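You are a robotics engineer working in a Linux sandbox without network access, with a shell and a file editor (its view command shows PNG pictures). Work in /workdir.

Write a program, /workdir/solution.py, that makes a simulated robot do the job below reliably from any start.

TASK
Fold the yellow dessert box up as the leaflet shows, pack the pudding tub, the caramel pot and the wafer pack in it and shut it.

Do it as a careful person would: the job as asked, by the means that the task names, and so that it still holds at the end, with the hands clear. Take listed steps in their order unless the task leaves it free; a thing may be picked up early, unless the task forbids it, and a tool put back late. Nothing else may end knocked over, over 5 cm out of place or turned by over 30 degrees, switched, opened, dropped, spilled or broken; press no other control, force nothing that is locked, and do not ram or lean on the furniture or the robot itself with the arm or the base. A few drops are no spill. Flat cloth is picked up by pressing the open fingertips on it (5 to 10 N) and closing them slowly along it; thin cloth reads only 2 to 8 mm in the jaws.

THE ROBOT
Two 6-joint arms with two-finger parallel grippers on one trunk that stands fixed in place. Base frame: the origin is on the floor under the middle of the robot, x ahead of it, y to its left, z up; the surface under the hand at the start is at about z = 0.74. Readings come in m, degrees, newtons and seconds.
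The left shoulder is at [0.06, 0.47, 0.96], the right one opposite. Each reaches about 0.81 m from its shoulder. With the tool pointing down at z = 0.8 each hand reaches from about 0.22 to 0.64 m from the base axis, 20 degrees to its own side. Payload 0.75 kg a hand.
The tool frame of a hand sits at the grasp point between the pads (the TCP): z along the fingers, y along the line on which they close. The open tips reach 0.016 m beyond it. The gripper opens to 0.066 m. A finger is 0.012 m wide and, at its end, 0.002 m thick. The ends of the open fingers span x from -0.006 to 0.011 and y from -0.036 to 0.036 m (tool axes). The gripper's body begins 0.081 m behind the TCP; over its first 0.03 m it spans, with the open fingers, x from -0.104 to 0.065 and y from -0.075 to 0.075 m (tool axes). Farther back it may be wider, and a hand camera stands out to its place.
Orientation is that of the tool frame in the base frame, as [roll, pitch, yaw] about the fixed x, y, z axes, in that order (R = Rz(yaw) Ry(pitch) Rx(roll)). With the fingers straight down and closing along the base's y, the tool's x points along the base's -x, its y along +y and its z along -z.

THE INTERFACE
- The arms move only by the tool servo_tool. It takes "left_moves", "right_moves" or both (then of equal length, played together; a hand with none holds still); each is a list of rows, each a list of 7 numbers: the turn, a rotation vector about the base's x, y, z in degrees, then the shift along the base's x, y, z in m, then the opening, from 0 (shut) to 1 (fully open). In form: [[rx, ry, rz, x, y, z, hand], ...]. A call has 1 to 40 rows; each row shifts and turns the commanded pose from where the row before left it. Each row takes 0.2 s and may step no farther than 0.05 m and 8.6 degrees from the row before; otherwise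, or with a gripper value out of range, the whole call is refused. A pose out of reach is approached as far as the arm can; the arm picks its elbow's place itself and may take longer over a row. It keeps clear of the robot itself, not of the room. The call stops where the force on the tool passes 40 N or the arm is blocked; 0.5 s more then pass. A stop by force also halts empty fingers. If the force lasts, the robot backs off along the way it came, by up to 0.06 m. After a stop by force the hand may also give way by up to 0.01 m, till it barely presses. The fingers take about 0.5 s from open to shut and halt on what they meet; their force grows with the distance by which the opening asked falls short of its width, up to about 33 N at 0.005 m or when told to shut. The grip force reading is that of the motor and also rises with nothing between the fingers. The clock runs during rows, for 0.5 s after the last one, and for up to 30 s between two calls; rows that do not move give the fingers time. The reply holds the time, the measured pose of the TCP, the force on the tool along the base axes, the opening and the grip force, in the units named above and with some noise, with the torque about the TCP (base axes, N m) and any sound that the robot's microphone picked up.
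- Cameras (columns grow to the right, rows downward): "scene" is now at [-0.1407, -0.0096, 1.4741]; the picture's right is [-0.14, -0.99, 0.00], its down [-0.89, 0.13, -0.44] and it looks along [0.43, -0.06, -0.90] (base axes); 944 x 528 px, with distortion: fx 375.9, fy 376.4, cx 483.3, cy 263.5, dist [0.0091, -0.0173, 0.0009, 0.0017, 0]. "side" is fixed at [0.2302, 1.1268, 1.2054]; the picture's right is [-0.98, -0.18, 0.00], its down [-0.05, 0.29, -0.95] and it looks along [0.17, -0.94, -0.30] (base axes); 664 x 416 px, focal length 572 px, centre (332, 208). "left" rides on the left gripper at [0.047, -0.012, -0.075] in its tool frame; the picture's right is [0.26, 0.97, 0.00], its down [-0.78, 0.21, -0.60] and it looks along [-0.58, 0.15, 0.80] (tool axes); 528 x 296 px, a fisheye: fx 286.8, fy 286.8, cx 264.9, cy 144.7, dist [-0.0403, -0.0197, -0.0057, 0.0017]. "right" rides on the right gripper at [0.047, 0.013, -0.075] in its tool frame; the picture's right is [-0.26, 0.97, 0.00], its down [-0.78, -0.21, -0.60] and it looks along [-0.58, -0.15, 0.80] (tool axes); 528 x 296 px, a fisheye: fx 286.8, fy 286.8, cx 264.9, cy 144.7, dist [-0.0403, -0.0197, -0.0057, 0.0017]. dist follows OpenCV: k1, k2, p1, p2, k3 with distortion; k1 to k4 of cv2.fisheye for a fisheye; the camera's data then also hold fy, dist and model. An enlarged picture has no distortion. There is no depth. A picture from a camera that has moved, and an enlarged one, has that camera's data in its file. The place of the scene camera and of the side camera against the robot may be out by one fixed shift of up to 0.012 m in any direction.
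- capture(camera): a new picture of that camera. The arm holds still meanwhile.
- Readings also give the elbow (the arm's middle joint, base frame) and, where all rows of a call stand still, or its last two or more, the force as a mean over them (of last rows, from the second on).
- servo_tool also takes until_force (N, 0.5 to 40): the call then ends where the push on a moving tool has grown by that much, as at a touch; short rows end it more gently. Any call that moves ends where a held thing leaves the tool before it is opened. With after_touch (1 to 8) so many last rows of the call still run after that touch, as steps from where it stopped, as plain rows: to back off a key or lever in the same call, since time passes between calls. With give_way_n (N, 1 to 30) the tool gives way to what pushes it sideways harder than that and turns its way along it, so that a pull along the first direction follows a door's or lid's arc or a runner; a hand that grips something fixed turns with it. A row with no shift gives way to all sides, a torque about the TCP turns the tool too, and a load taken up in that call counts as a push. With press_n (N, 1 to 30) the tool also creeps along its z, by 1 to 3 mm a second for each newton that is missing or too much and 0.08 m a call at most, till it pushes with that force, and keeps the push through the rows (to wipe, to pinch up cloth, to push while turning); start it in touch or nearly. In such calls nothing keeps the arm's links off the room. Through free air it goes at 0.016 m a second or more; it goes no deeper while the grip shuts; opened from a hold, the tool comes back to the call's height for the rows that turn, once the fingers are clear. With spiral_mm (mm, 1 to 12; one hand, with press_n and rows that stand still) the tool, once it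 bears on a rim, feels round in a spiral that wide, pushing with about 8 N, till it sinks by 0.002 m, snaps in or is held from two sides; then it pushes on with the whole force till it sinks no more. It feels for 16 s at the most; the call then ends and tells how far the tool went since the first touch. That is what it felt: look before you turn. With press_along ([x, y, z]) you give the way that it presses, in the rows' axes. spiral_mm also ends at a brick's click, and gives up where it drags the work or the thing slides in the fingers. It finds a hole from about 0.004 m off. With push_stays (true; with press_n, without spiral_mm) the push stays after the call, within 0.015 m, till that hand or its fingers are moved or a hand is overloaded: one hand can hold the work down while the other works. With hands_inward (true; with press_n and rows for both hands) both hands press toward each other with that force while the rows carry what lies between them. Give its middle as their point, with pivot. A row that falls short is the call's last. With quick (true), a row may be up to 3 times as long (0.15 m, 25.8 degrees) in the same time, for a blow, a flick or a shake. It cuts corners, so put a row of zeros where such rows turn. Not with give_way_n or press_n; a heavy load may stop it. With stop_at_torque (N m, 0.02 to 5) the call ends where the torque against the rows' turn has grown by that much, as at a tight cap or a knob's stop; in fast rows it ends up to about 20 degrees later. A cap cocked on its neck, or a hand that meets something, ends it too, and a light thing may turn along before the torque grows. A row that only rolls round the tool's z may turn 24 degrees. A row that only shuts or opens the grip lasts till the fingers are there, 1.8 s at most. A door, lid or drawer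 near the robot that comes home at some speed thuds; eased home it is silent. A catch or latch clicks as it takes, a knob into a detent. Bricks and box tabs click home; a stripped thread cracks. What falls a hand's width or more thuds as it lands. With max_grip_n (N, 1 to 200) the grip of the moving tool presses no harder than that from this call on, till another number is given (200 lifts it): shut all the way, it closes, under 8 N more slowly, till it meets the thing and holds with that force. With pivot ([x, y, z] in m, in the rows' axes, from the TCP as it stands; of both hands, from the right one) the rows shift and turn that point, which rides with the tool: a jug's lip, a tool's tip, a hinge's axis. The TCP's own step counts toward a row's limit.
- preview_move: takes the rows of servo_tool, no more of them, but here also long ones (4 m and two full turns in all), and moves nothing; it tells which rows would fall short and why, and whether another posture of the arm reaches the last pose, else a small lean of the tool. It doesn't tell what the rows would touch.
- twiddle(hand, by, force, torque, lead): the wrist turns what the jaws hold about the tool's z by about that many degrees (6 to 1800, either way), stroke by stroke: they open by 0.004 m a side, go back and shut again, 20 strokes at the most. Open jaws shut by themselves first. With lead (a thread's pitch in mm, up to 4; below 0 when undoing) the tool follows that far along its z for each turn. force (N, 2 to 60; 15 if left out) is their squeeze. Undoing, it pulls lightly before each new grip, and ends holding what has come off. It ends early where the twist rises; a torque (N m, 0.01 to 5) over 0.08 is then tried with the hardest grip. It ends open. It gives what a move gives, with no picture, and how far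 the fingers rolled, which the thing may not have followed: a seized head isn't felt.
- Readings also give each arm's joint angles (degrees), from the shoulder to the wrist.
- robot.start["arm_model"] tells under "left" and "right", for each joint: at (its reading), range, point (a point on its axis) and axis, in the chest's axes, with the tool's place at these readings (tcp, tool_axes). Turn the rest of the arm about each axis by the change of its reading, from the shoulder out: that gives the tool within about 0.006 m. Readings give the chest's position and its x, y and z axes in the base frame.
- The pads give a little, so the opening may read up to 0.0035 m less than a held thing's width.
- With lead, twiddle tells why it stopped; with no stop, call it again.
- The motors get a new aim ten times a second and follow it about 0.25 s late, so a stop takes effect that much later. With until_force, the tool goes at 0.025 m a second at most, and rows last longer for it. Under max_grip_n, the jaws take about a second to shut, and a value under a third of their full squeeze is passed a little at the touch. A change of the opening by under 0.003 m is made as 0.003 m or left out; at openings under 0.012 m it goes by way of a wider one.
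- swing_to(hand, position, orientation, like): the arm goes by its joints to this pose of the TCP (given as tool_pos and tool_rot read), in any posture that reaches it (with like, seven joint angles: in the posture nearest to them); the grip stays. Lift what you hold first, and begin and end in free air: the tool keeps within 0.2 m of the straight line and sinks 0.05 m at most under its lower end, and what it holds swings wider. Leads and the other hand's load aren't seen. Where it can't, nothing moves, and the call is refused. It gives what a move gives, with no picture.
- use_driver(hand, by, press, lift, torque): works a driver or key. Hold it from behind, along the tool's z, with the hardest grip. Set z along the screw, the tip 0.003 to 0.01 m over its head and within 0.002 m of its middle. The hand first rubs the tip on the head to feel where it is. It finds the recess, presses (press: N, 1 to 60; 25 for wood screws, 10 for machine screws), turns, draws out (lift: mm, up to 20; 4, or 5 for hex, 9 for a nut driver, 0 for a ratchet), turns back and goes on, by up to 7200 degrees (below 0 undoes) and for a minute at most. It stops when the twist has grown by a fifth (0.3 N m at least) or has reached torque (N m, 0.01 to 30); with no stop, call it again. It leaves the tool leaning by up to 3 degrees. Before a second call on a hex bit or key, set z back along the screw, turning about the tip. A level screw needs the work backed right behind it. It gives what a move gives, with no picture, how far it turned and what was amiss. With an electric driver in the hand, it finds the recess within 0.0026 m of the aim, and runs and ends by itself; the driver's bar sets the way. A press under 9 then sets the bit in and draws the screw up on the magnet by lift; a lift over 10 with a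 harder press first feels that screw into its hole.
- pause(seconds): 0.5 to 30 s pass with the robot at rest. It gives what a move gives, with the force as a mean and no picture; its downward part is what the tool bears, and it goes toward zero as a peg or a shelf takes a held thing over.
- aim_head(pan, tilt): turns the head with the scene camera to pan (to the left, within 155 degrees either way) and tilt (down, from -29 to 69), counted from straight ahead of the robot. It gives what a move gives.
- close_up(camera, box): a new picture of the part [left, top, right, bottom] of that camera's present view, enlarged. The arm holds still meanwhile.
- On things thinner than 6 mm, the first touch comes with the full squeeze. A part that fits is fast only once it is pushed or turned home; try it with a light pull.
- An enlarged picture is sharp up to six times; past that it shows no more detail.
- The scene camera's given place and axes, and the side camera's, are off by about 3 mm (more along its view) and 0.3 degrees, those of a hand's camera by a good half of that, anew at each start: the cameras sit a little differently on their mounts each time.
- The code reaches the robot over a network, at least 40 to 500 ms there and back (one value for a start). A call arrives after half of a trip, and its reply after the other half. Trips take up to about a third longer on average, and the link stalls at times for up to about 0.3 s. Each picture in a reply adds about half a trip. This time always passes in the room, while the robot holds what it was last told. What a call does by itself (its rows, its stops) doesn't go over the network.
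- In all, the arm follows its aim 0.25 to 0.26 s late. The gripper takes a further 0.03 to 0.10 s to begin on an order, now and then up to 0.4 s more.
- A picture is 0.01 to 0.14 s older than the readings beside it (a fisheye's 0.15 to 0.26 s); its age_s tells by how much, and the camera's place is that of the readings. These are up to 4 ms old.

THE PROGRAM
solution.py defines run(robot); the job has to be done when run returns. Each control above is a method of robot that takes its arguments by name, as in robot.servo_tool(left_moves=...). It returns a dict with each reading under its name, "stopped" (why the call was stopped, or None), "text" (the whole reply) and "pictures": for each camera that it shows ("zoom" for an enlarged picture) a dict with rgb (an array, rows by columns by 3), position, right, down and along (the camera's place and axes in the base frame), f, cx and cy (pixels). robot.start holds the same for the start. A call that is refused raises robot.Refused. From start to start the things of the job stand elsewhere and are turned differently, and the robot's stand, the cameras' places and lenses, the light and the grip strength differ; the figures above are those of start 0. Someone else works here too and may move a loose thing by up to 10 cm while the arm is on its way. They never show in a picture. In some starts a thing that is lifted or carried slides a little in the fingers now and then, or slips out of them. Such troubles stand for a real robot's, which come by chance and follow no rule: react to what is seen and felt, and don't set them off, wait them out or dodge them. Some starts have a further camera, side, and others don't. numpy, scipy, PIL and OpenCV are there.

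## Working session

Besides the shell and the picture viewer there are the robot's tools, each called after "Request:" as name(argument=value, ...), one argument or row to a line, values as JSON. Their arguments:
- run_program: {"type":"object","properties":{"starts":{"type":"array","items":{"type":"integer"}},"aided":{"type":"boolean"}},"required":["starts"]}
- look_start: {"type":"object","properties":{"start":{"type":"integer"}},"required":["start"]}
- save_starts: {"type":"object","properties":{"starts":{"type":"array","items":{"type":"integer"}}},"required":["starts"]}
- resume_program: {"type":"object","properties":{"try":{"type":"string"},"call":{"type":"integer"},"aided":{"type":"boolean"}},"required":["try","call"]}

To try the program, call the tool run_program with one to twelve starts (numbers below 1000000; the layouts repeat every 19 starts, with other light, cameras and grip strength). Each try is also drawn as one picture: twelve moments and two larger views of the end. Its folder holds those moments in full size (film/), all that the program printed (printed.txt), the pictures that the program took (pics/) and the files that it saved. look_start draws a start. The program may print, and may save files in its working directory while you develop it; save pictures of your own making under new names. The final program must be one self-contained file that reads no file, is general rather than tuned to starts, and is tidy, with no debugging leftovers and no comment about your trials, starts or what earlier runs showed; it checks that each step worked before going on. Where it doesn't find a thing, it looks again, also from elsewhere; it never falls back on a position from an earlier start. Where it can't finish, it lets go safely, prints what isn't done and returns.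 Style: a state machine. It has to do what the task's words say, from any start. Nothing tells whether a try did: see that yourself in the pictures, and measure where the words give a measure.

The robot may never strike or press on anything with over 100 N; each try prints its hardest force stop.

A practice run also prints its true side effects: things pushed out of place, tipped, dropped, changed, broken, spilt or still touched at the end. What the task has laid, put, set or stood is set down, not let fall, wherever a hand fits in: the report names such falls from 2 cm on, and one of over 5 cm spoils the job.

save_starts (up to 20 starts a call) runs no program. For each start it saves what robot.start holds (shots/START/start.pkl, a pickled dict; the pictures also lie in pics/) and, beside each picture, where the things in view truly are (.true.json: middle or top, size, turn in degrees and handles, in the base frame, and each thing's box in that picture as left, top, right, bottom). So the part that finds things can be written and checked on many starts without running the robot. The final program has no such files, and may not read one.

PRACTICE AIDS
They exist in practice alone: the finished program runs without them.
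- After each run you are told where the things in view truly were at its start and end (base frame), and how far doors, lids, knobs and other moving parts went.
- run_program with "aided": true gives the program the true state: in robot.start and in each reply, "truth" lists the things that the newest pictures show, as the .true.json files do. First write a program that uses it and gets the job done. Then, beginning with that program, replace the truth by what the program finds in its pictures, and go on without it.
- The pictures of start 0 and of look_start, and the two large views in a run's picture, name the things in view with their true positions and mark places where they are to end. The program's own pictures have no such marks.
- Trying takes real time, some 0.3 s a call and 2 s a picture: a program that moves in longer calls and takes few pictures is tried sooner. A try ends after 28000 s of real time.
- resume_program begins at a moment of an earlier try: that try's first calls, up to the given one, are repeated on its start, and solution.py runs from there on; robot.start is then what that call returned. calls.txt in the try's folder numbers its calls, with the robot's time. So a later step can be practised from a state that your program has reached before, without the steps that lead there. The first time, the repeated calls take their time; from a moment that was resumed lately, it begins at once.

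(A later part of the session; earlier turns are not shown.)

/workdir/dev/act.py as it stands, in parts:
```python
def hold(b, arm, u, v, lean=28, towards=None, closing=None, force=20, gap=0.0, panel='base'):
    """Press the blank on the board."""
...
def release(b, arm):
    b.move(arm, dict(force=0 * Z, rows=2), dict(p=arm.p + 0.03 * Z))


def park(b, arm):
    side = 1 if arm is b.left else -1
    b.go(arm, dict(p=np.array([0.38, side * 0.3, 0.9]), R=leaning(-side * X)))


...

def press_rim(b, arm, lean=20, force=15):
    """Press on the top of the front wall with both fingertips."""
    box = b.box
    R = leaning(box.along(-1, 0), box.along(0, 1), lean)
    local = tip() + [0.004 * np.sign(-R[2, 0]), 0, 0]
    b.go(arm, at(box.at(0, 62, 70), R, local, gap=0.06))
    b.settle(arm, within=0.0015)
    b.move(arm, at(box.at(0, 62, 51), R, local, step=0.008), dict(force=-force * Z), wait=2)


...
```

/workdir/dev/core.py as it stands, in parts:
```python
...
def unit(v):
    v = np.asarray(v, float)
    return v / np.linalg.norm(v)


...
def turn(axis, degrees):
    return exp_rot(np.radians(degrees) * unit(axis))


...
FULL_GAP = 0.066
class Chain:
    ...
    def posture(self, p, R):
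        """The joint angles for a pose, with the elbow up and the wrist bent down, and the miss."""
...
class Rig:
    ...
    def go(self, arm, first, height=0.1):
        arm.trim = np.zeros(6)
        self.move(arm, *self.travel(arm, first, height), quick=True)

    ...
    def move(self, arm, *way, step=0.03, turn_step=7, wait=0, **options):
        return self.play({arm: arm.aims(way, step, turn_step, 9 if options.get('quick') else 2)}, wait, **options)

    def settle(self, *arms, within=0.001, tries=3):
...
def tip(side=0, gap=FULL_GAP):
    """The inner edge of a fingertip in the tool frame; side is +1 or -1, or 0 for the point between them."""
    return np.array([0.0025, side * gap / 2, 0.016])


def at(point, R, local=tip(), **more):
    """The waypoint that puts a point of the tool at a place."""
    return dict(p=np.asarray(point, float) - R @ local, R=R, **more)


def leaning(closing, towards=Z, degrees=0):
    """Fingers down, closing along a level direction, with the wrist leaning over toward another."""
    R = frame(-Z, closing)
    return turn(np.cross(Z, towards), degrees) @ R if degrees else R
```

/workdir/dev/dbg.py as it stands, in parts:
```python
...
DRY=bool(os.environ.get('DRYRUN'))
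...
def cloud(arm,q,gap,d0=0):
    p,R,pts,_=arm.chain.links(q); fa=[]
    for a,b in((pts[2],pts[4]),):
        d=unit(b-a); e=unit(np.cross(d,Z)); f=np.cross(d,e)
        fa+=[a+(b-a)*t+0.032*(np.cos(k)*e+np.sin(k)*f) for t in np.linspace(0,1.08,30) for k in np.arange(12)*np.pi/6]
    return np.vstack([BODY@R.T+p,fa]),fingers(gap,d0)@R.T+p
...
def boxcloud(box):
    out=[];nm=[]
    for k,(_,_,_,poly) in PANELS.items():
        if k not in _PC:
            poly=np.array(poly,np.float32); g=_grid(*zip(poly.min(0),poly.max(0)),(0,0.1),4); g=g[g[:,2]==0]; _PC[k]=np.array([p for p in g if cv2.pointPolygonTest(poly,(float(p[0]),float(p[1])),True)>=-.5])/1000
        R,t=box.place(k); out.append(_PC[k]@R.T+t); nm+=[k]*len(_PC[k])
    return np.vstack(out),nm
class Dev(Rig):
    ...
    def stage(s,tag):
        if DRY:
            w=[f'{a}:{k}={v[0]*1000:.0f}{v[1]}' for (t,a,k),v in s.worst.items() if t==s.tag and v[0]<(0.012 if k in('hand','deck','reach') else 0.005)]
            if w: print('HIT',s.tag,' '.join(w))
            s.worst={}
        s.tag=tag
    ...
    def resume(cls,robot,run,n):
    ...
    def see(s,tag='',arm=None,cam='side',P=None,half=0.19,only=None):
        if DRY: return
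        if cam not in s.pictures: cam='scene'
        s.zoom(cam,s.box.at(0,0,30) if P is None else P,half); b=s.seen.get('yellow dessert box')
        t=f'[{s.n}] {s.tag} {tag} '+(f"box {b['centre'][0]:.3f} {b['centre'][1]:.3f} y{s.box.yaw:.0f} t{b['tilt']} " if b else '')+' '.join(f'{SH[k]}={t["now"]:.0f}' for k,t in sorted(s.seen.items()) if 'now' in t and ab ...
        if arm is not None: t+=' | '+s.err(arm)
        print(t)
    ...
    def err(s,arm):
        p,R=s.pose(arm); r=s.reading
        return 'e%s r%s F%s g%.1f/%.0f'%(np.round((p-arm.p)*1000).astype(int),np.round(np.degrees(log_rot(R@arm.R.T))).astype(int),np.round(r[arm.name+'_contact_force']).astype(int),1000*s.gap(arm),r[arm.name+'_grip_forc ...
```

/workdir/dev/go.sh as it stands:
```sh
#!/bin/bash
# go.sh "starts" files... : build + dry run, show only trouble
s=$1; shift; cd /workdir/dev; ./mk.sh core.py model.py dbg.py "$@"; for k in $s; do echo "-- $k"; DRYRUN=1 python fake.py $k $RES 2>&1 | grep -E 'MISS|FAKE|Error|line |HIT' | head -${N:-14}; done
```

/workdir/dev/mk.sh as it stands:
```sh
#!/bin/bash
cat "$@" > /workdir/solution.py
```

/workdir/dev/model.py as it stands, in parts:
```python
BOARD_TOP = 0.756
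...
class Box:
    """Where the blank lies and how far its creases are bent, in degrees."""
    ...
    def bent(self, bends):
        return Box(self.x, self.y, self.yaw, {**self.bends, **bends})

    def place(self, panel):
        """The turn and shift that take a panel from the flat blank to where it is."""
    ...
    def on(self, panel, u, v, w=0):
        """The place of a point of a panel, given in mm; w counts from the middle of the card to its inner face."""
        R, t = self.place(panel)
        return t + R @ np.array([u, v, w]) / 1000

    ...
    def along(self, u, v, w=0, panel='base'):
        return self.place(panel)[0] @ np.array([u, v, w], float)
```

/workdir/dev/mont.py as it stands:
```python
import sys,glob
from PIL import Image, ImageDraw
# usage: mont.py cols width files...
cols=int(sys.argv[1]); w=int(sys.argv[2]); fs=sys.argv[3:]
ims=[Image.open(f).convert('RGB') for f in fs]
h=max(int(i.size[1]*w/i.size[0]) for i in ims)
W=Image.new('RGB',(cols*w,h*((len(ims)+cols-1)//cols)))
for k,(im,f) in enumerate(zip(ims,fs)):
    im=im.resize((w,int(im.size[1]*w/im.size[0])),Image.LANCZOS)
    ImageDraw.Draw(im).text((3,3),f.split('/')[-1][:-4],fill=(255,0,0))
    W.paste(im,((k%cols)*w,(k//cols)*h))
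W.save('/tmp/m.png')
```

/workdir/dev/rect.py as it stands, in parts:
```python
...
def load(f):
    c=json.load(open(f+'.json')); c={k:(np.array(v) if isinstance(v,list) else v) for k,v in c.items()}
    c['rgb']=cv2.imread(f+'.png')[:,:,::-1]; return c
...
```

Request:
resume_program(
  try="047_start3",
  call=186,
  aided=true,
)

```text
start 3: the program ran to its end; ended at 407 s after 26 calls; force stops 0; side effects: none; picture: runs/048_start3/film.png
truly, at the start (base frame, m): yellow dessert box middle [0.445, -0.038, 0.757], turned -179.0 degrees; pudding tub middle [0.307, 0.147, 0.772], turned -135.0 degrees; yellow dessert box inside top [0.445, -0.04, 0.759], turned -179.0 degrees; caramel pot middle [0.568, 0.239, 0.772], turned 138.0 degrees; wafer pack middle [0.409, 0.225, 0.772], turned 167.0 degrees; yellow dessert box right side middle [0.329, -0.039, 0.757], turned to 0.0 degrees (shut 90.0, open 0.0); yellow dessert box right back ear middle [0.33, -0.13, 0.757], turned to 0.0 degrees (shut 90.0, open 0.0); yellow dessert box back wall middle [0.446, -0.129, 0.757], turned to -0.0 degrees (shut 90.0, open 0.0); yellow dessert box right front ear middle [0.328, 0.053, 0.757], turned to -0.0 degrees (shut 90.0, open 0.0); white prep board middle [0.445, -0.04, 0.748], turned -89.0 degrees; yellow dessert box right lid wing middle [0.342, -0.218, 0.757], turned to 0.0 degrees (shut 90.0, open 0.0); yellow dessert box front wall middle [0.444, 0.053, 0.757], turned to -0.0 degrees (shut 90.0, open 0.0); yellow dessert box wall top middle [0.444, 0.08, 0.757], turned to -0.0 degrees (shut 90.0, open 0.0); yellow dessert box lid middle [0.447, -0.214, 0.757], turned to 0.0 degrees (shut 90.0, open 0.0); yellow dessert box inner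 wall middle [0.443, 0.107, 0.757], turned to 0.0 degrees (shut 90.0, open 0.0); yellow dessert box left side middle [0.561, -0.037, 0.757], turned to 0.0 degrees (shut 90.0, open 0.0)
truly, at the end (base frame, m): yellow dessert box middle [0.401, -0.033, 0.757], turned -175.0 degrees; pudding tub middle [0.307, 0.147, 0.772], turned -135.0 degrees; yellow dessert box inside top [0.401, -0.034, 0.759], turned -175.0 degrees; caramel pot middle [0.568, 0.239, 0.772], turned 138.0 degrees; wafer pack middle [0.409, 0.225, 0.772], turned 167.0 degrees; yellow dessert box lid flap middle [0.418, -0.243, 0.872], turned to 39.1 degrees (shut 90.0, open 0.0); yellow dessert box lid middle [0.413, -0.191, 0.815], turned to 14.2 degrees (shut 90.0, open 0.0); yellow dessert box right lid wing middle [0.327, -0.189, 0.831], turned to 92.3 degrees (shut 90.0, open 0.0); yellow dessert box left lid wing middle [0.498, -0.175, 0.831], turned to 93.3 degrees (shut 90.0, open 0.0); yellow dessert box back wall middle [0.408, -0.121, 0.767], turned to 24.1 degrees (shut 90.0, open 0.0); yellow dessert box right back ear middle [0.341, -0.101, 0.782], turned to 88.9 degrees (shut 90.0, open 0.0); yellow dessert box left back ear middle [0.471, -0.094, 0.782], turned to 83.1 degrees (shut 90.0, open 0.0); yellow dessert box wall top middle [0.396, 0.031, 0.806], turned to 84.1 degrees (shut 90.0, open 0.0); yellow dessert box front wall middle [0.395, 0.034, 0.782], turned to 89.4 degrees (shut 90.0, open 0.0); yellow dessert box right side middle [0.309, -0.04, 0.782], turned to 89.0 degrees (shut 90.0, open 0.0); yellow dessert box inner wall middle [0.396, 0.027, 0.783], turned to 95.0 degrees (shut 90.0, open 0.0)
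truly, parts that move: yellow dessert box right side turns from 90 (shut) to 0 (open) degrees: 0 at the start, 0 to 89 on the way, 89 at the end; yellow dessert box right back ear turns from 90 (shut) to 0 (open) degrees: 0 at the start, 0 to 88.9 on the way, 88.9 at the end; yellow dessert box back wall turns from 90 (shut) to 0 (open) degrees: -0 at the start, -0 to 39 on the way, 24.1 at the end; yellow dessert box right front ear turns from 90 (shut) to 0 (open) degrees: -0 at the start, -0 to 89.6 on the way, 89.6 at the end; yellow dessert box right lid wing turns from 90 (shut) to 0 (open) degrees: 0 at the start, 0 to 172 on the way, 92.3 at the end; yellow dessert box front wall turns from 90 (shut) to 0 (open) degrees: -0 at the start, -0 to 89.4 on the way, 89.4 at the end; yellow dessert box wall top turns from 90 (shut) to 0 (open) degrees: -0 at the start, -0 to 84.2 on the way, 84.1 at the end; yellow dessert box lid turns from 90 (shut) to 0 (open) degrees: 0 at the start, 0 to 37.8 on the way, 14.2 at the end
[191] turn  box 0.403 -0.031 y5 t0 B=34 L=20 | e[-1 -2 -3] r[0 0 0] F[-1  0 -4] g50.5/0
[195] pinch  box 0.402 -0.031 y5 t0 B=36 Wf=99 L=18 | e[ 5 -6 -6] r[-1  0 -1] F[11  3 -6] g39.1/1
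[197] pinch  box 0.402 -0.032 y4 t0 B=31 Wf=172 L=23 Fl=-2 | e[ 6 -3 -1] r[ 0  0 -1] F[14  4  0] g4.4/20
[199] pinch  box 0.402 -0.032 y4 t0 B=35 L=20 Fl=-2 | e[ 1 -3 -3] r[-1  0  0] F[-2  0 -5] g66.0/0
[202] flap  box 0.402 -0.032 y4 t0 B=34 L=20 | e[ 1  0 -4] r[0 0 0] F[1 0 3] g2.0/24
[205] flap  box 0.402 -0.033 y4 t0 B=17 L=16 Fl=95 | e[2 0 0] r[ 0 -1  0] F[-7 -9  2] g2.0/24
[207] flap  box 0.402 -0.032 y4 t0 B=24 L=16 Fl=50 | e[ 1 -1 -3] r[0 0 0] F[-10 -10  -1] g65.6/0
[211] flap  box 0.401 -0.033 y5 t0 B=24 Wf=93 L=14 Fl=39 Wn=92 | e[ 2  0 -2] r[1 0 0] F[ 7  4 -1] g65.6/0
[212] flap  box 0.401 -0.033 y5 t0 B=24 F=89 I=95 BEf=83 Wf=93 L=14 Fl=39 BEn=89 Wn=92 Sn=89 T=84
```

```bash
cd /workdir/dev; python mont.py 2 800 $(ls ../runs/048_start3/pics/*zoom*.png | tail -2)
```

```text
(no output)
```

View /tmp/m.png

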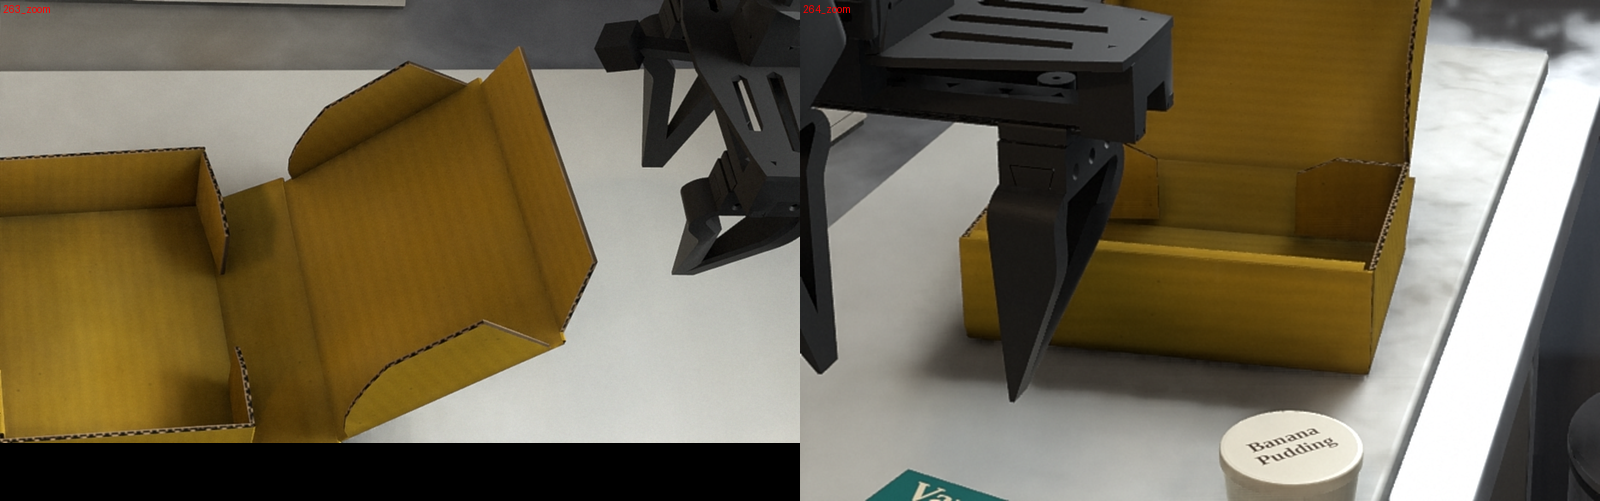

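```bash
cd /workdir/dev
python - <<'EOF'
import json
for t in json.load(open('/workdir/shots/3/pics/000_scene.true.json'))['things']:
    if t['name'] in('pudding tub','caramel pot','wafer pack'): print(t)
EOF
cat >> act.py <<'EOF'


def slide(b, arm, x, y):
    """Slide the tray, which the hand is pressing down, to a place, and set it straight."""
    box, goal = b.box, Box(x, y, 0, b.box.bends)
    T = turn(Z, -box.yaw)
    p = goal.at(0, 0) + T @ (arm.p - box.at(0, 0))
    pull = 2.0 * unit(p - arm.p) - 6 * Z
    b.move(arm, dict(force=-6 * Z), dict(force=pull), dict(p=p, R=T @ arm.R, step=0.008), dict(force=-5 * Z), wait=2)
    b.box = goal


GRIP_HEIGHT = 0.009


def take(b, arm, foot, R, grip=5):
    """Take a thing by its sides; foot is the middle of its underside."""
    b.go(arm, at(foot + 0.055 * Z, R, gap=FULL_GAP))
    b.settle(arm)
    b.move(arm, at(foot + GRIP_HEIGHT * Z, R), step=0.012)
    b.settle(arm, within=0.002)
    b.move(arm, dict(gap=0, rows=1), wait=4, max_grip_n=grip)


def put(b, arm, foot, R, width, over=0.065, watch=None):
    """Carry the thing low, lift it over the front wall and set it down."""
    up = GRIP_HEIGHT * Z
    here = arm.p + arm.R @ tip()
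    high = np.r_[here[:2], BOARD_TOP + over] + up
    slipped = b.move(arm, at(high, arm.R, step=0.015), at(np.r_[foot[:2], high[2]], R), step=0.025)
    b.settle(arm)
    if watch: watch()
    slipped |= b.move(arm, at(foot + up - 0.001 * Z, R), step=0.01, wait=1)
    if watch: watch()
    b.move(arm, dict(gap=width + 0.009, rows=3), dict(rows=2), dict(p=arm.p - 0.03 * R[:, 2], step=0.012), dict(p=arm.p - 0.075 * R[:, 2]), max_grip_n=200)
    return slipped
EOF
cat > e28.py <<'EOF'
def run(robot):
    b=Dev.resume(robot,'048_start3',212); A=b.right; H=b.left
    def w():
        b.see('',H,cam='scene',half=.16,P=b.box.at(0,0,30),only='B L Fl')
        R,t=b.box.place('base'); print('    ',{k[:3]:(np.round(1000*R.T@(np.array(b.seen[k]['centre'])-t)).astype(int).tolist(),b.seen[k].get('tilt')) for k in('wafer pack','caramel pot','pudding tub') if k in b.seen})
    b.stage('slide'); hold(b,H,0,-30,lean=22,towards=(0,1),gap=0.06,force=8); slide(b,H,0.40,0.01); release(b,H); b.move(H,dict(p=H.p+0.05*Z)); w()
    for name,u,v,width in(('wafer pack',47,-8,.04),('caramel pot',-1,-22,.04),('pudding tub',-51,-2,.054)):
        b.stage(name); t=b.T[name]; box=b.box; foot=np.r_[t['centre'][:2],BOARD_TOP]; b.held=name
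        R=leaning(box.along(-1,0),box.along(0,1),10) if name[0]=='w' else leaning(box.along(0,1))
        if name[0]=='w': yaws=[t['yaw']-90-box.yaw+k for k in(0,180)]
        else: yaws=[0,30,-30]
        R0=min((turn(Z,y)@R for y in yaws),key=lambda R0:abs(H.chain.posture(foot,R0)[0][5]-H.chain.posture(box.at(u,v),R)[0][5])+1000*H.chain.posture(foot,R0)[1])
        take(b,H,foot,R0); print('   grip',b.err(H)); put(b,H,box.at(u,v,3),R,width,watch=w); w()
        if DRY: b.T[name]=dict(t,centre=box.at(u,v,19))
    park(b,H); w(); b.stage('')
EOF
RES="048_start3 212" ./go.sh 3 act.py e28.py
```

```text
{'name': 'pudding tub', 'centre': [0.307, 0.147, 0.772], 'size': [0.054, 0.054, 0.033], 'yaw': -135.0, 'tilt': 0, 'foot_top_z': [0.756, 0.789], 'box': [387, 274, 418, 306]}
{'name': 'caramel pot', 'centre': [0.568, 0.239, 0.772], 'size': [0.04, 0.04, 0.033], 'yaw': 138.0, 'tilt': 0, 'foot_top_z': [0.756, 0.789], 'box': [364, 176, 383, 198]}
{'name': 'wafer pack', 'centre': [0.409, 0.225, 0.772], 'size': [0.07, 0.04, 0.032], 'yaw': 167.0, 'tilt': 0, 'foot_top_z': [0.756, 0.788], 'box': [352, 227, 387, 267]}
-- 3
HIT slide l:rim=2@-1,21,16/127
HIT wafer pack l:('side', 1)=3@46,-2,26/135
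HIT caramel pot l:reach=-2@1,-22,101/54 l:wafer=-4@1,-22,26/54
HIT pudding tub l:reach=-2@1,-22,101/54
```

```bash
cd /workdir/dev; sed -i "s/else leaning(box.along(0,1))/else leaning(box.along(0,1),box.along(-1,0),8)/" e28.py; RES="048_start3 212" ./go.sh 3 act.py e28.py
```

```text
-- 3
HIT slide l:rim=2@-1,21,16/127
HIT wafer pack l:('side', 1)=3@46,-2,26/135
HIT caramel pot l:wafer=-1@0,-22,27/59
```

Request:
resume_program(
  try="048_start3",
  call=212,
  aided=true,
)

```text
start 3: the program ran to its end; ended at 493 s after 53 calls; force stops 0; side effects: gb wafers broken; picture: runs/049_start3/film.png
truly, at the start (base frame, m): yellow dessert box middle [0.445, -0.038, 0.757], turned -179.0 degrees; pudding tub middle [0.307, 0.147, 0.772], turned -135.0 degrees; yellow dessert box inside top [0.445, -0.04, 0.759], turned -179.0 degrees; caramel pot middle [0.568, 0.239, 0.772], turned 138.0 degrees; wafer pack middle [0.409, 0.225, 0.772], turned 167.0 degrees; yellow dessert box right side middle [0.329, -0.039, 0.757], turned to 0.0 degrees (shut 90.0, open 0.0); yellow dessert box right back ear middle [0.33, -0.13, 0.757], turned to 0.0 degrees (shut 90.0, open 0.0); yellow dessert box back wall middle [0.446, -0.129, 0.757], turned to -0.0 degrees (shut 90.0, open 0.0); yellow dessert box right front ear middle [0.328, 0.053, 0.757], turned to -0.0 degrees (shut 90.0, open 0.0); white prep board middle [0.445, -0.04, 0.748], turned -89.0 degrees; yellow dessert box right lid wing middle [0.342, -0.218, 0.757], turned to 0.0 degrees (shut 90.0, open 0.0); yellow dessert box front wall middle [0.444, 0.053, 0.757], turned to -0.0 degrees (shut 90.0, open 0.0); yellow dessert box wall top middle [0.444, 0.08, 0.757], turned to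 -0.0 degrees (shut 90.0, open 0.0); yellow dessert box lid middle [0.447, -0.214, 0.757], turned to 0.0 degrees (shut 90.0, open 0.0); yellow dessert box inner wall middle [0.443, 0.107, 0.757], turned to 0.0 degrees (shut 90.0, open 0.0); yellow dessert box left side middle [0.561, -0.037, 0.757], turned to 0.0 degrees (shut 90.0, open 0.0)
truly, at the end (base frame, m): yellow dessert box middle [0.401, 0.009, 0.757], turned -179.0 degrees; pudding tub middle [0.35, 0.005, 0.775], turned -135.0 degrees; yellow dessert box inside top [0.401, 0.008, 0.759], turned -179.0 degrees; caramel pot middle [0.4, -0.013, 0.775], turned 108.0 degrees; wafer pack middle [0.448, 0.0, 0.775], turned -89.0 degrees; yellow dessert box lid flap middle [0.406, -0.195, 0.88], turned to 39.2 degrees (shut 90.0, open 0.0); yellow dessert box lid middle [0.405, -0.146, 0.82], turned to 15.5 degrees (shut 90.0, open 0.0); yellow dessert box right lid wing middle [0.318, -0.138, 0.835], turned to 92.2 degrees (shut 90.0, open 0.0); yellow dessert box left lid wing middle [0.49, -0.135, 0.835], turned to 93.2 degrees (shut 90.0, open 0.0); yellow dessert box wall top middle [0.4, 0.073, 0.806], turned to 84.1 degrees (shut 90.0, open 0.0); yellow dessert box front wall middle [0.4, 0.076, 0.782], turned to 89.4 degrees (shut 90.0, open 0.0); yellow dessert box inner wall middle [0.4, 0.069, 0.783], turned to 95.0 degrees (shut 90.0, open 0.0); yellow dessert box right front ear middle [0.337, 0.071, 0.782], turned to 89.6 degrees (shut 90.0, open 0.0); yellow dessert box back wall middle [0.403, -0.079, 0.768], turned to 26.3 degrees (shut 90.0, open 0.0); yellow dessert box right back ear middle [0.338, -0.056, 0.782], turned to 88.9 degrees (shut 90.0, open 0.0); yellow dessert box left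 back ear middle [0.468, -0.056, 0.782], turned to 83.0 degrees (shut 90.0, open 0.0)
truly, parts that move: yellow dessert box right side turns from 90 (shut) to 0 (open) degrees: 0 at the start, 0 to 89 on the way, 88.9 at the end; yellow dessert box right back ear turns from 90 (shut) to 0 (open) degrees: 0 at the start, 0 to 88.9 on the way, 88.9 at the end; yellow dessert box back wall turns from 90 (shut) to 0 (open) degrees: -0 at the start, -0 to 35.8 on the way, 26.3 at the end; yellow dessert box right front ear turns from 90 (shut) to 0 (open) degrees: -0 at the start, -0 to 89.6 on the way, 89.6 at the end; yellow dessert box right lid wing turns from 90 (shut) to 0 (open) degrees: 0 at the start, 0 to 92.3 on the way, 92.2 at the end; yellow dessert box front wall turns from 90 (shut) to 0 (open) degrees: -0 at the start, -0 to 89.4 on the way, 89.4 at the end; yellow dessert box wall top turns from 90 (shut) to 0 (open) degrees: -0 at the start, -0 to 84.2 on the way, 84.1 at the end; yellow dessert box lid turns from 90 (shut) to 0 (open) degrees: 0 at the start, 0 to 37.8 on the way, 15.5 at the end
[218] slide  box 0.400 0.009 y1 t0 B=26 L=16 Fl=39 | e[ 0  0 -2] r[0 0 0] F[ 0 -1 -5] g59.7/0
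     {'waf': ([13, 216, 15], 0), 'car': ([172, 227, 15], 0), 'pud': ([-91, 140, 15], 0)}
   grip e[-2  1  0] r[0 0 0] F[-7  5  3] g39.3/3
[228] wafer pack  box 0.400 0.009 y1 t0 B=26 L=16 Fl=39 | e[1 0 0] r[0 0 0] F[-8  9  0] g39.3/3
     {'waf': ([48, -8, 80], 0), 'car': ([172, 227, 15], 0), 'pud': ([-91, 140, 15], 0)}
[230] wafer pack  box 0.400 0.009 y1 t0 B=26 L=15 Fl=39 | e[ 0 -2  1] r[-1  0  0] F[ 8 -8  5] g39.4/4
     {'waf': ([47, -10, 18], 0), 'car': ([172, 227, 15], 0), 'pud': ([-91, 140, 15], 0)}
[232] wafer pack  box 0.401 0.009 y1 t0 B=26 L=16 Fl=39 | e[-2 -1 -3] r[0 0 0] F[ 4 -5 -5] g49.0/0
     {'waf': ([47, -10, 18], 0), 'car': ([171, 227, 15], 0), 'pud': ([-92, 140, 15], 0)}
   grip e[ 2 -2  1] r[0 0 0] F[-8  5  2] g36.4/5
[244] caramel pot  box 0.401 0.009 y1 t0 B=26 L=16 Fl=39 | e[ 0  0 -2] r[0 0 0] F[  9 -14  -2] g36.4/5
     {'waf': ([47, -10, 18], 0), 'car': ([-1, -23, 77], 0), 'pud': ([-92, 140, 15], 0)}
[246] caramel pot  box 0.401 0.009 y1 t0 B=26 L=16 Fl=39 | e[0 0 3] r[0 0 0] F[-3  4  4] g36.4/6
     {'waf': ([47, -10, 18], 0), 'car': ([-1, -23, 18], 0), 'pud': ([-92, 140, 15], 0)}
[248] caramel pot  box 0.401 0.009 y1 t0 B=26 L=16 Fl=39 | e[1 1 0] r[0 0 0] F[  7 -11  -3] g49.1/0
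     {'waf': ([47, -10, 18], 0), 'car': ([-1, -22, 18], 0), 'pud': ([-92, 140, 15], 0)}
   grip e[1 0 0] r[0 0 0] F[ 1 -2  4] g50.0/4
[259] pudding tub  box 0.401 0.009 y1 t0 B=26 L=16 Fl=39 | e[-1  1 -1] r[0 0 0] F[ 4 -6 -5] g50.0/3
     {'waf': ([47, -10, 18], 0), 'car': ([-1, -22, 18], 0), 'pud': ([-52, -2, 80], 0)}
[261] pudding tub  box 0.401 0.009 y1 t0 B=26 L=16 Fl=39 | e[ 1 -2  5] r[0 0 0] F[ 1 -2  3] g50.0/3
     {'waf': ([47, -10, 18], 0), 'car': ([-1, -22, 18], 0), 'pud': ([-51, -5, 23], 1)}
[263] pudding tub  box 0.401 0.009 y1 t0 B=26 L=16 Fl=39 | e[0 0 3] r[0 0 0] F[ 4 -7 -4] g62.6/0
     {'waf': ([47, -10, 18], 0), 'car': ([-1, -22, 18], 0), 'pud': ([-51, -3, 18], 0)}
[265] pudding tub  box 0.401 0.009 y1 t0 B=26 L=16 Fl=39 | e[ 0  0 -1] r[0 0 1] F[ 8 -3 -1] g62.6/0
     {'waf': ([47, -10, 18], 0), 'car': ([-1, -22, 18], 0), 'pud': ([-51, -3, 18], 0)}
```

```bash
cd /workdir/dev
python - <<'EOF'
s=open('act.py').read()
s=s.replace("""    if watch: watch()
    b.move(arm, dict(gap=width + 0.009, rows=3), dict(rows=2), dict(p=arm.p - 0.03 * R[:, 2], step=0.012), dict(p=arm.p - 0.075 * R[:, 2]), max_grip_n=200)
""","""    b.settle(arm, within=0.002, tries=2)
    if watch: watch()
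    b.move(arm, dict(gap=width + 0.009, rows=1), dict(rows=4), dict(p=arm.p - 0.03 * R[:, 2], step=0.012))
    b.move(arm, dict(p=arm.p - 0.045 * R[:, 2]), max_grip_n=200)
""")
s=s.replace("def press_rim(b, arm, lean=20, force=15):","def press_rim(b, arm, lean=20, force=15, u=0):")
s=s.replace("at(box.at(0, 62, 70), R, local, gap=0.06)","at(box.at(u, 62, 70), R, local, gap=0.06)").replace("at(box.at(0, 62, 51), R, local, step=0.008), dict(force=-force * Z)","at(box.at(u, 62, 51), R, local, step=0.008), dict(force=-force * Z)")
s+='''

def shut_way(box, U=-40, side_lean=10, flip=1):
    """The way of the open hand that raises the lid, tucks the flap in and presses the lid down, in four parts."""
    def finger(side, shape, panel, v, w, lean, fv=0, fz=0, dv=0, dz=0, **more):
        shape = box.bent(dict(zip(('back', 'lid', 'flap'), shape)))
        R = turn(box.along(-1, 0), lean) @ leaning(box.along(0, flip), box.along(-1, 0), side_lean)
        return at(shape.on(panel, U, v, w) + box.along(0, dv, dz) / 1000, R, tip(side * flip), gap=FULL_GAP, force=box.along(0, fv, fz), shape=shape, **more)

    back, lid, flap = (box.bends[k] for k in ('back', 'lid', 'flap'))
    rise = [finger(1, (back, lid, flap), 'lid', -238, 0, -30, dv=-30, dz=10), finger(1, (back, lid, flap), 'lid', -238, 0, -30, dv=-14, dz=-12)]
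    for t in np.linspace(0, 1, 9):
        shape = back + t * (90 - back), lid + t * (38 - lid), flap
        up = np.radians(shape[0] + shape[1])
        rise.append(finger(1, shape, 'lid', -224, -3 - 8 * max(np.cos(up), 0), -30, t * np.sin(up), t * np.cos(up)))
    rise += [finger(1, (90, lid, flap), 'lid', -224, -1.5, lean, 1, -0.8) for lid, lean in ((45, -25), (52, -18), (60, -10))]
    over = [finger(1, (90, 60, flap), 'lid', -238, -1.5, -5, 1, -1), finger(1, (90, 60, 55), 'flap', -262, -1.5, 0, 0.5, -1)]
    tuck = [finger(1, (90, *shape), 'flap', -263, -1.5, lean, fv, fz) for shape, lean, fv, fz in
            (((62, 70), 2, -1, -1.5), ((65, 90), 5, -2.5, -1.5), ((68, 112), 8, -3.5, -1))]
    dip = [finger(1, (90, 75, 110), 'flap', -262, -1.5, 9, -3.5, -1)]
    home = [finger(-1, (90, 77, 100), 'lid', -182, -1.5, 2, 0, -2), finger(-1, (90, 82, 95), 'lid', -200, -1.5, -8, 0, -3),
            finger(-1, (90, 90, 90), 'lid', -215, -1.5, -12, 0, -8)]
    return rise, over, tuck, dip, home
'''
open('act.py','w').write(s)
EOF
./mk.sh core.py model.py dbg.py act.py e28.py; cat > an18.py <<'EOF'
import runpy,numpy as np,os,itertools
os.environ['DRYRUN']='1'
M=runpy.run_path('/workdir/solution.py'); globals().update(M)
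b=Dev.resume(None,'048_start3',212); A,H=b.right,b.left
def rch(a,p,R): return (0.60-np.linalg.norm(p-0.216*R[:,2]-a.chain.points[1]))*1000
for y in(-0.025,):
  box=Box(0.40,y,0,b.box.bends)
  for hu,hl,hflip in((45,35,-1),(45,42,-1),(50,35,1)):
    R=leaning(box.along(hflip,0),box.along(0,1),hl); w=at(box.at(hu,62,51),R,tip()+[0.004*np.sign(-R[2,0]),0,0]); q,m=H.chain.posture(w['p'],R); LC=cKDTree(np.vstack(cloud(H,q,0.06)))
    for U,sl,flip in((-40,10,1),(-40,10,-1),(-50,12,-1),(-35,15,-1)):
        way=sum(shut_way(box,U,sl,flip),[]); r=[]
        for k in way:
            qa,ma=A.chain.posture(k['p'],k['R']); bc,nm=boxcloud(k['shape']); sel=[n in('lid','flap',('wing',1)) for n in nm]; cl=np.vstack(cloud(A,qa,0.066))
            r.append([LC.query(cl)[0].min()*1000,LC.query(bc[sel])[0].min()*1000,rch(A,k['p'],k['R']),np.degrees(qa[4]),175-abs(np.degrees(qa[5])),np.maximum(cl[:,0]-0.19,cl[:,2]-0.833).min()*1000,-ma*1000])
        r=np.array(r); print(y,'L',hu,hl,hflip,np.round(np.degrees(q[3:])),round(m,3),'R',U,sl,flip,'hand,card,reach,wrist,roll,deck,miss',np.round(r.min(0)),r.argmin(0)[:3])
EOF
python an18.py
```

```text
-0.025 L 45 35 -1 [ 42.  42. 100.] 0.0 R -40 10 1 hand,card,reach,wrist,roll,deck,miss [  1.   1.  29.  27. 111.  88.  -0.] [18 21 19]
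-0.025 L 45 35 -1 [ 42.  42. 100.] 0.0 R -40 10 -1 hand,card,reach,wrist,roll,deck,miss [ 1.  1. 31. 26.  0. 55. -3.] [18 21 19]
-0.025 L 45 35 -1 [ 42.  42. 100.] 0.0 R -50 12 -1 hand,card,reach,wrist,roll,deck,miss [ 8.  1. 40. 23.  0. 51. -3.] [22 21 19]
-0.025 L 45 35 -1 [ 42.  42. 100.] 0.0 R -35 15 -1 hand,card,reach,wrist,roll,deck,miss [ 1.  1. 39. 21.  0. 45. -0.] [19 21 19]
-0.025 L 45 42 -1 [56. 40. 86.] 0.0 R -40 10 1 hand,card,reach,wrist,roll,deck,miss [  1.   1.  29.  27. 111.  88.  -0.] [19 20 19]
-0.025 L 45 42 -1 [56. 40. 86.] 0.0 R -40 10 -1 hand,card,reach,wrist,roll,deck,miss [ 1.  1. 31. 26.  0. 55. -3.] [19 20 19]
-0.025 L 45 42 -1 [56. 40. 86.] 0.0 R -50 12 -1 hand,card,reach,wrist,roll,deck,miss [ 8.  1. 40. 23.  0. 51. -3.] [22 20 19]
-0.025 L 45 42 -1 [56. 40. 86.] 0.0 R -35 15 -1 hand,card,reach,wrist,roll,deck,miss [ 2.  1. 39. 21.  0. 45. -0.] [19 20 19]
-0.025 L 50 35 1 [ 41.  43. -78.] 0.0 R -40 10 1 hand,card,reach,wrist,roll,deck,miss [  0.   1.  29.  27. 111.  88.  -0.] [22 21 19]
-0.025 L 50 35 1 [ 41.  43. -78.] 0.0 R -40 10 -1 hand,card,reach,wrist,roll,deck,miss [ 0.  1. 31. 26.  0. 55. -3.] [18 21 19]
-0.025 L 50 35 1 [ 41.  43. -78.] 0.0 R -50 12 -1 hand,card,reach,wrist,roll,deck,miss [11.  1. 40. 23.  0. 51. -3.] [22 21 19]
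-0.025 L 50 35 1 [ 41.  43. -78.] 0.0 R -35 15 -1 hand,card,reach,wrist,roll,deck,miss [ 2.  1. 39. 21.  0. 45. -0.] [21 21 19]
```

```bash
cd /workdir; ls dev; wc -l dev/*.py | tail -50
```

```text
act.py
an10.py
an11.py
an12.py
an13.py
an14.py
an15.py
an16.py
an17.py
an18.py
an4.py
an5.py
an9.py
bot.py
core.py
dbg.py
e1.py
e10.py
e11.py
e12.py
e13.py
e14.py
e15.py
e16.py
e17.py
e18.py
e19.py
e2.py
e20.py
e21.py
e22.py
e23.py
e24.py
e25.py
e26.py
e27.py
e28.py
e3.py
e4.py
e5.py
e6.py
e7.py
e8.py
e9.py
fake.py
go.sh
kin.py
last.sh
lib0.py
mk.sh
model.py
mont.py
rect.py
vis0.py
    30 dev/an11.py
    16 dev/an12.py
    27 dev/an13.py
    22 dev/an14.py
    15 dev/an15.py
    10 dev/an16.py
    11 dev/an17.py
    15 dev/an18.py
    20 dev/an4.py
    29 dev/an5.py
    29 dev/an9.py
    85 dev/bot.py
   268 dev/core.py
   110 dev/dbg.py
    30 dev/e1.py
    18 dev/e10.py
    25 dev/e11.py
    27 dev/e12.py
    34 dev/e13.py
    14 dev/e14.py
    15 dev/e15.py
    19 dev/e16.py
     8 dev/e17.py
     7 dev/e18.py
     7 dev/e19.py
    24 dev/e2.py
     7 dev/e20.py
     6 dev/e21.py
    12 dev/e22.py
    12 dev/e23.py
    10 dev/e24.py
     6 dev/e25.py
     6 dev/e26.py
    10 dev/e27.py
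    15 dev/e28.py
     8 dev/e3.py
    15 dev/e4.py
    19 dev/e5.py
    17 dev/e6.py
    11 dev/e7.py
    20 dev/e8.py
    26 dev/e9.py
    37 dev/fake.py
    28 dev/kin.py
    78 dev/lib0.py
    66 dev/model.py
    12 dev/mont.py
    21 dev/rect.py
    74 dev/vis0.py
  1770 total
```

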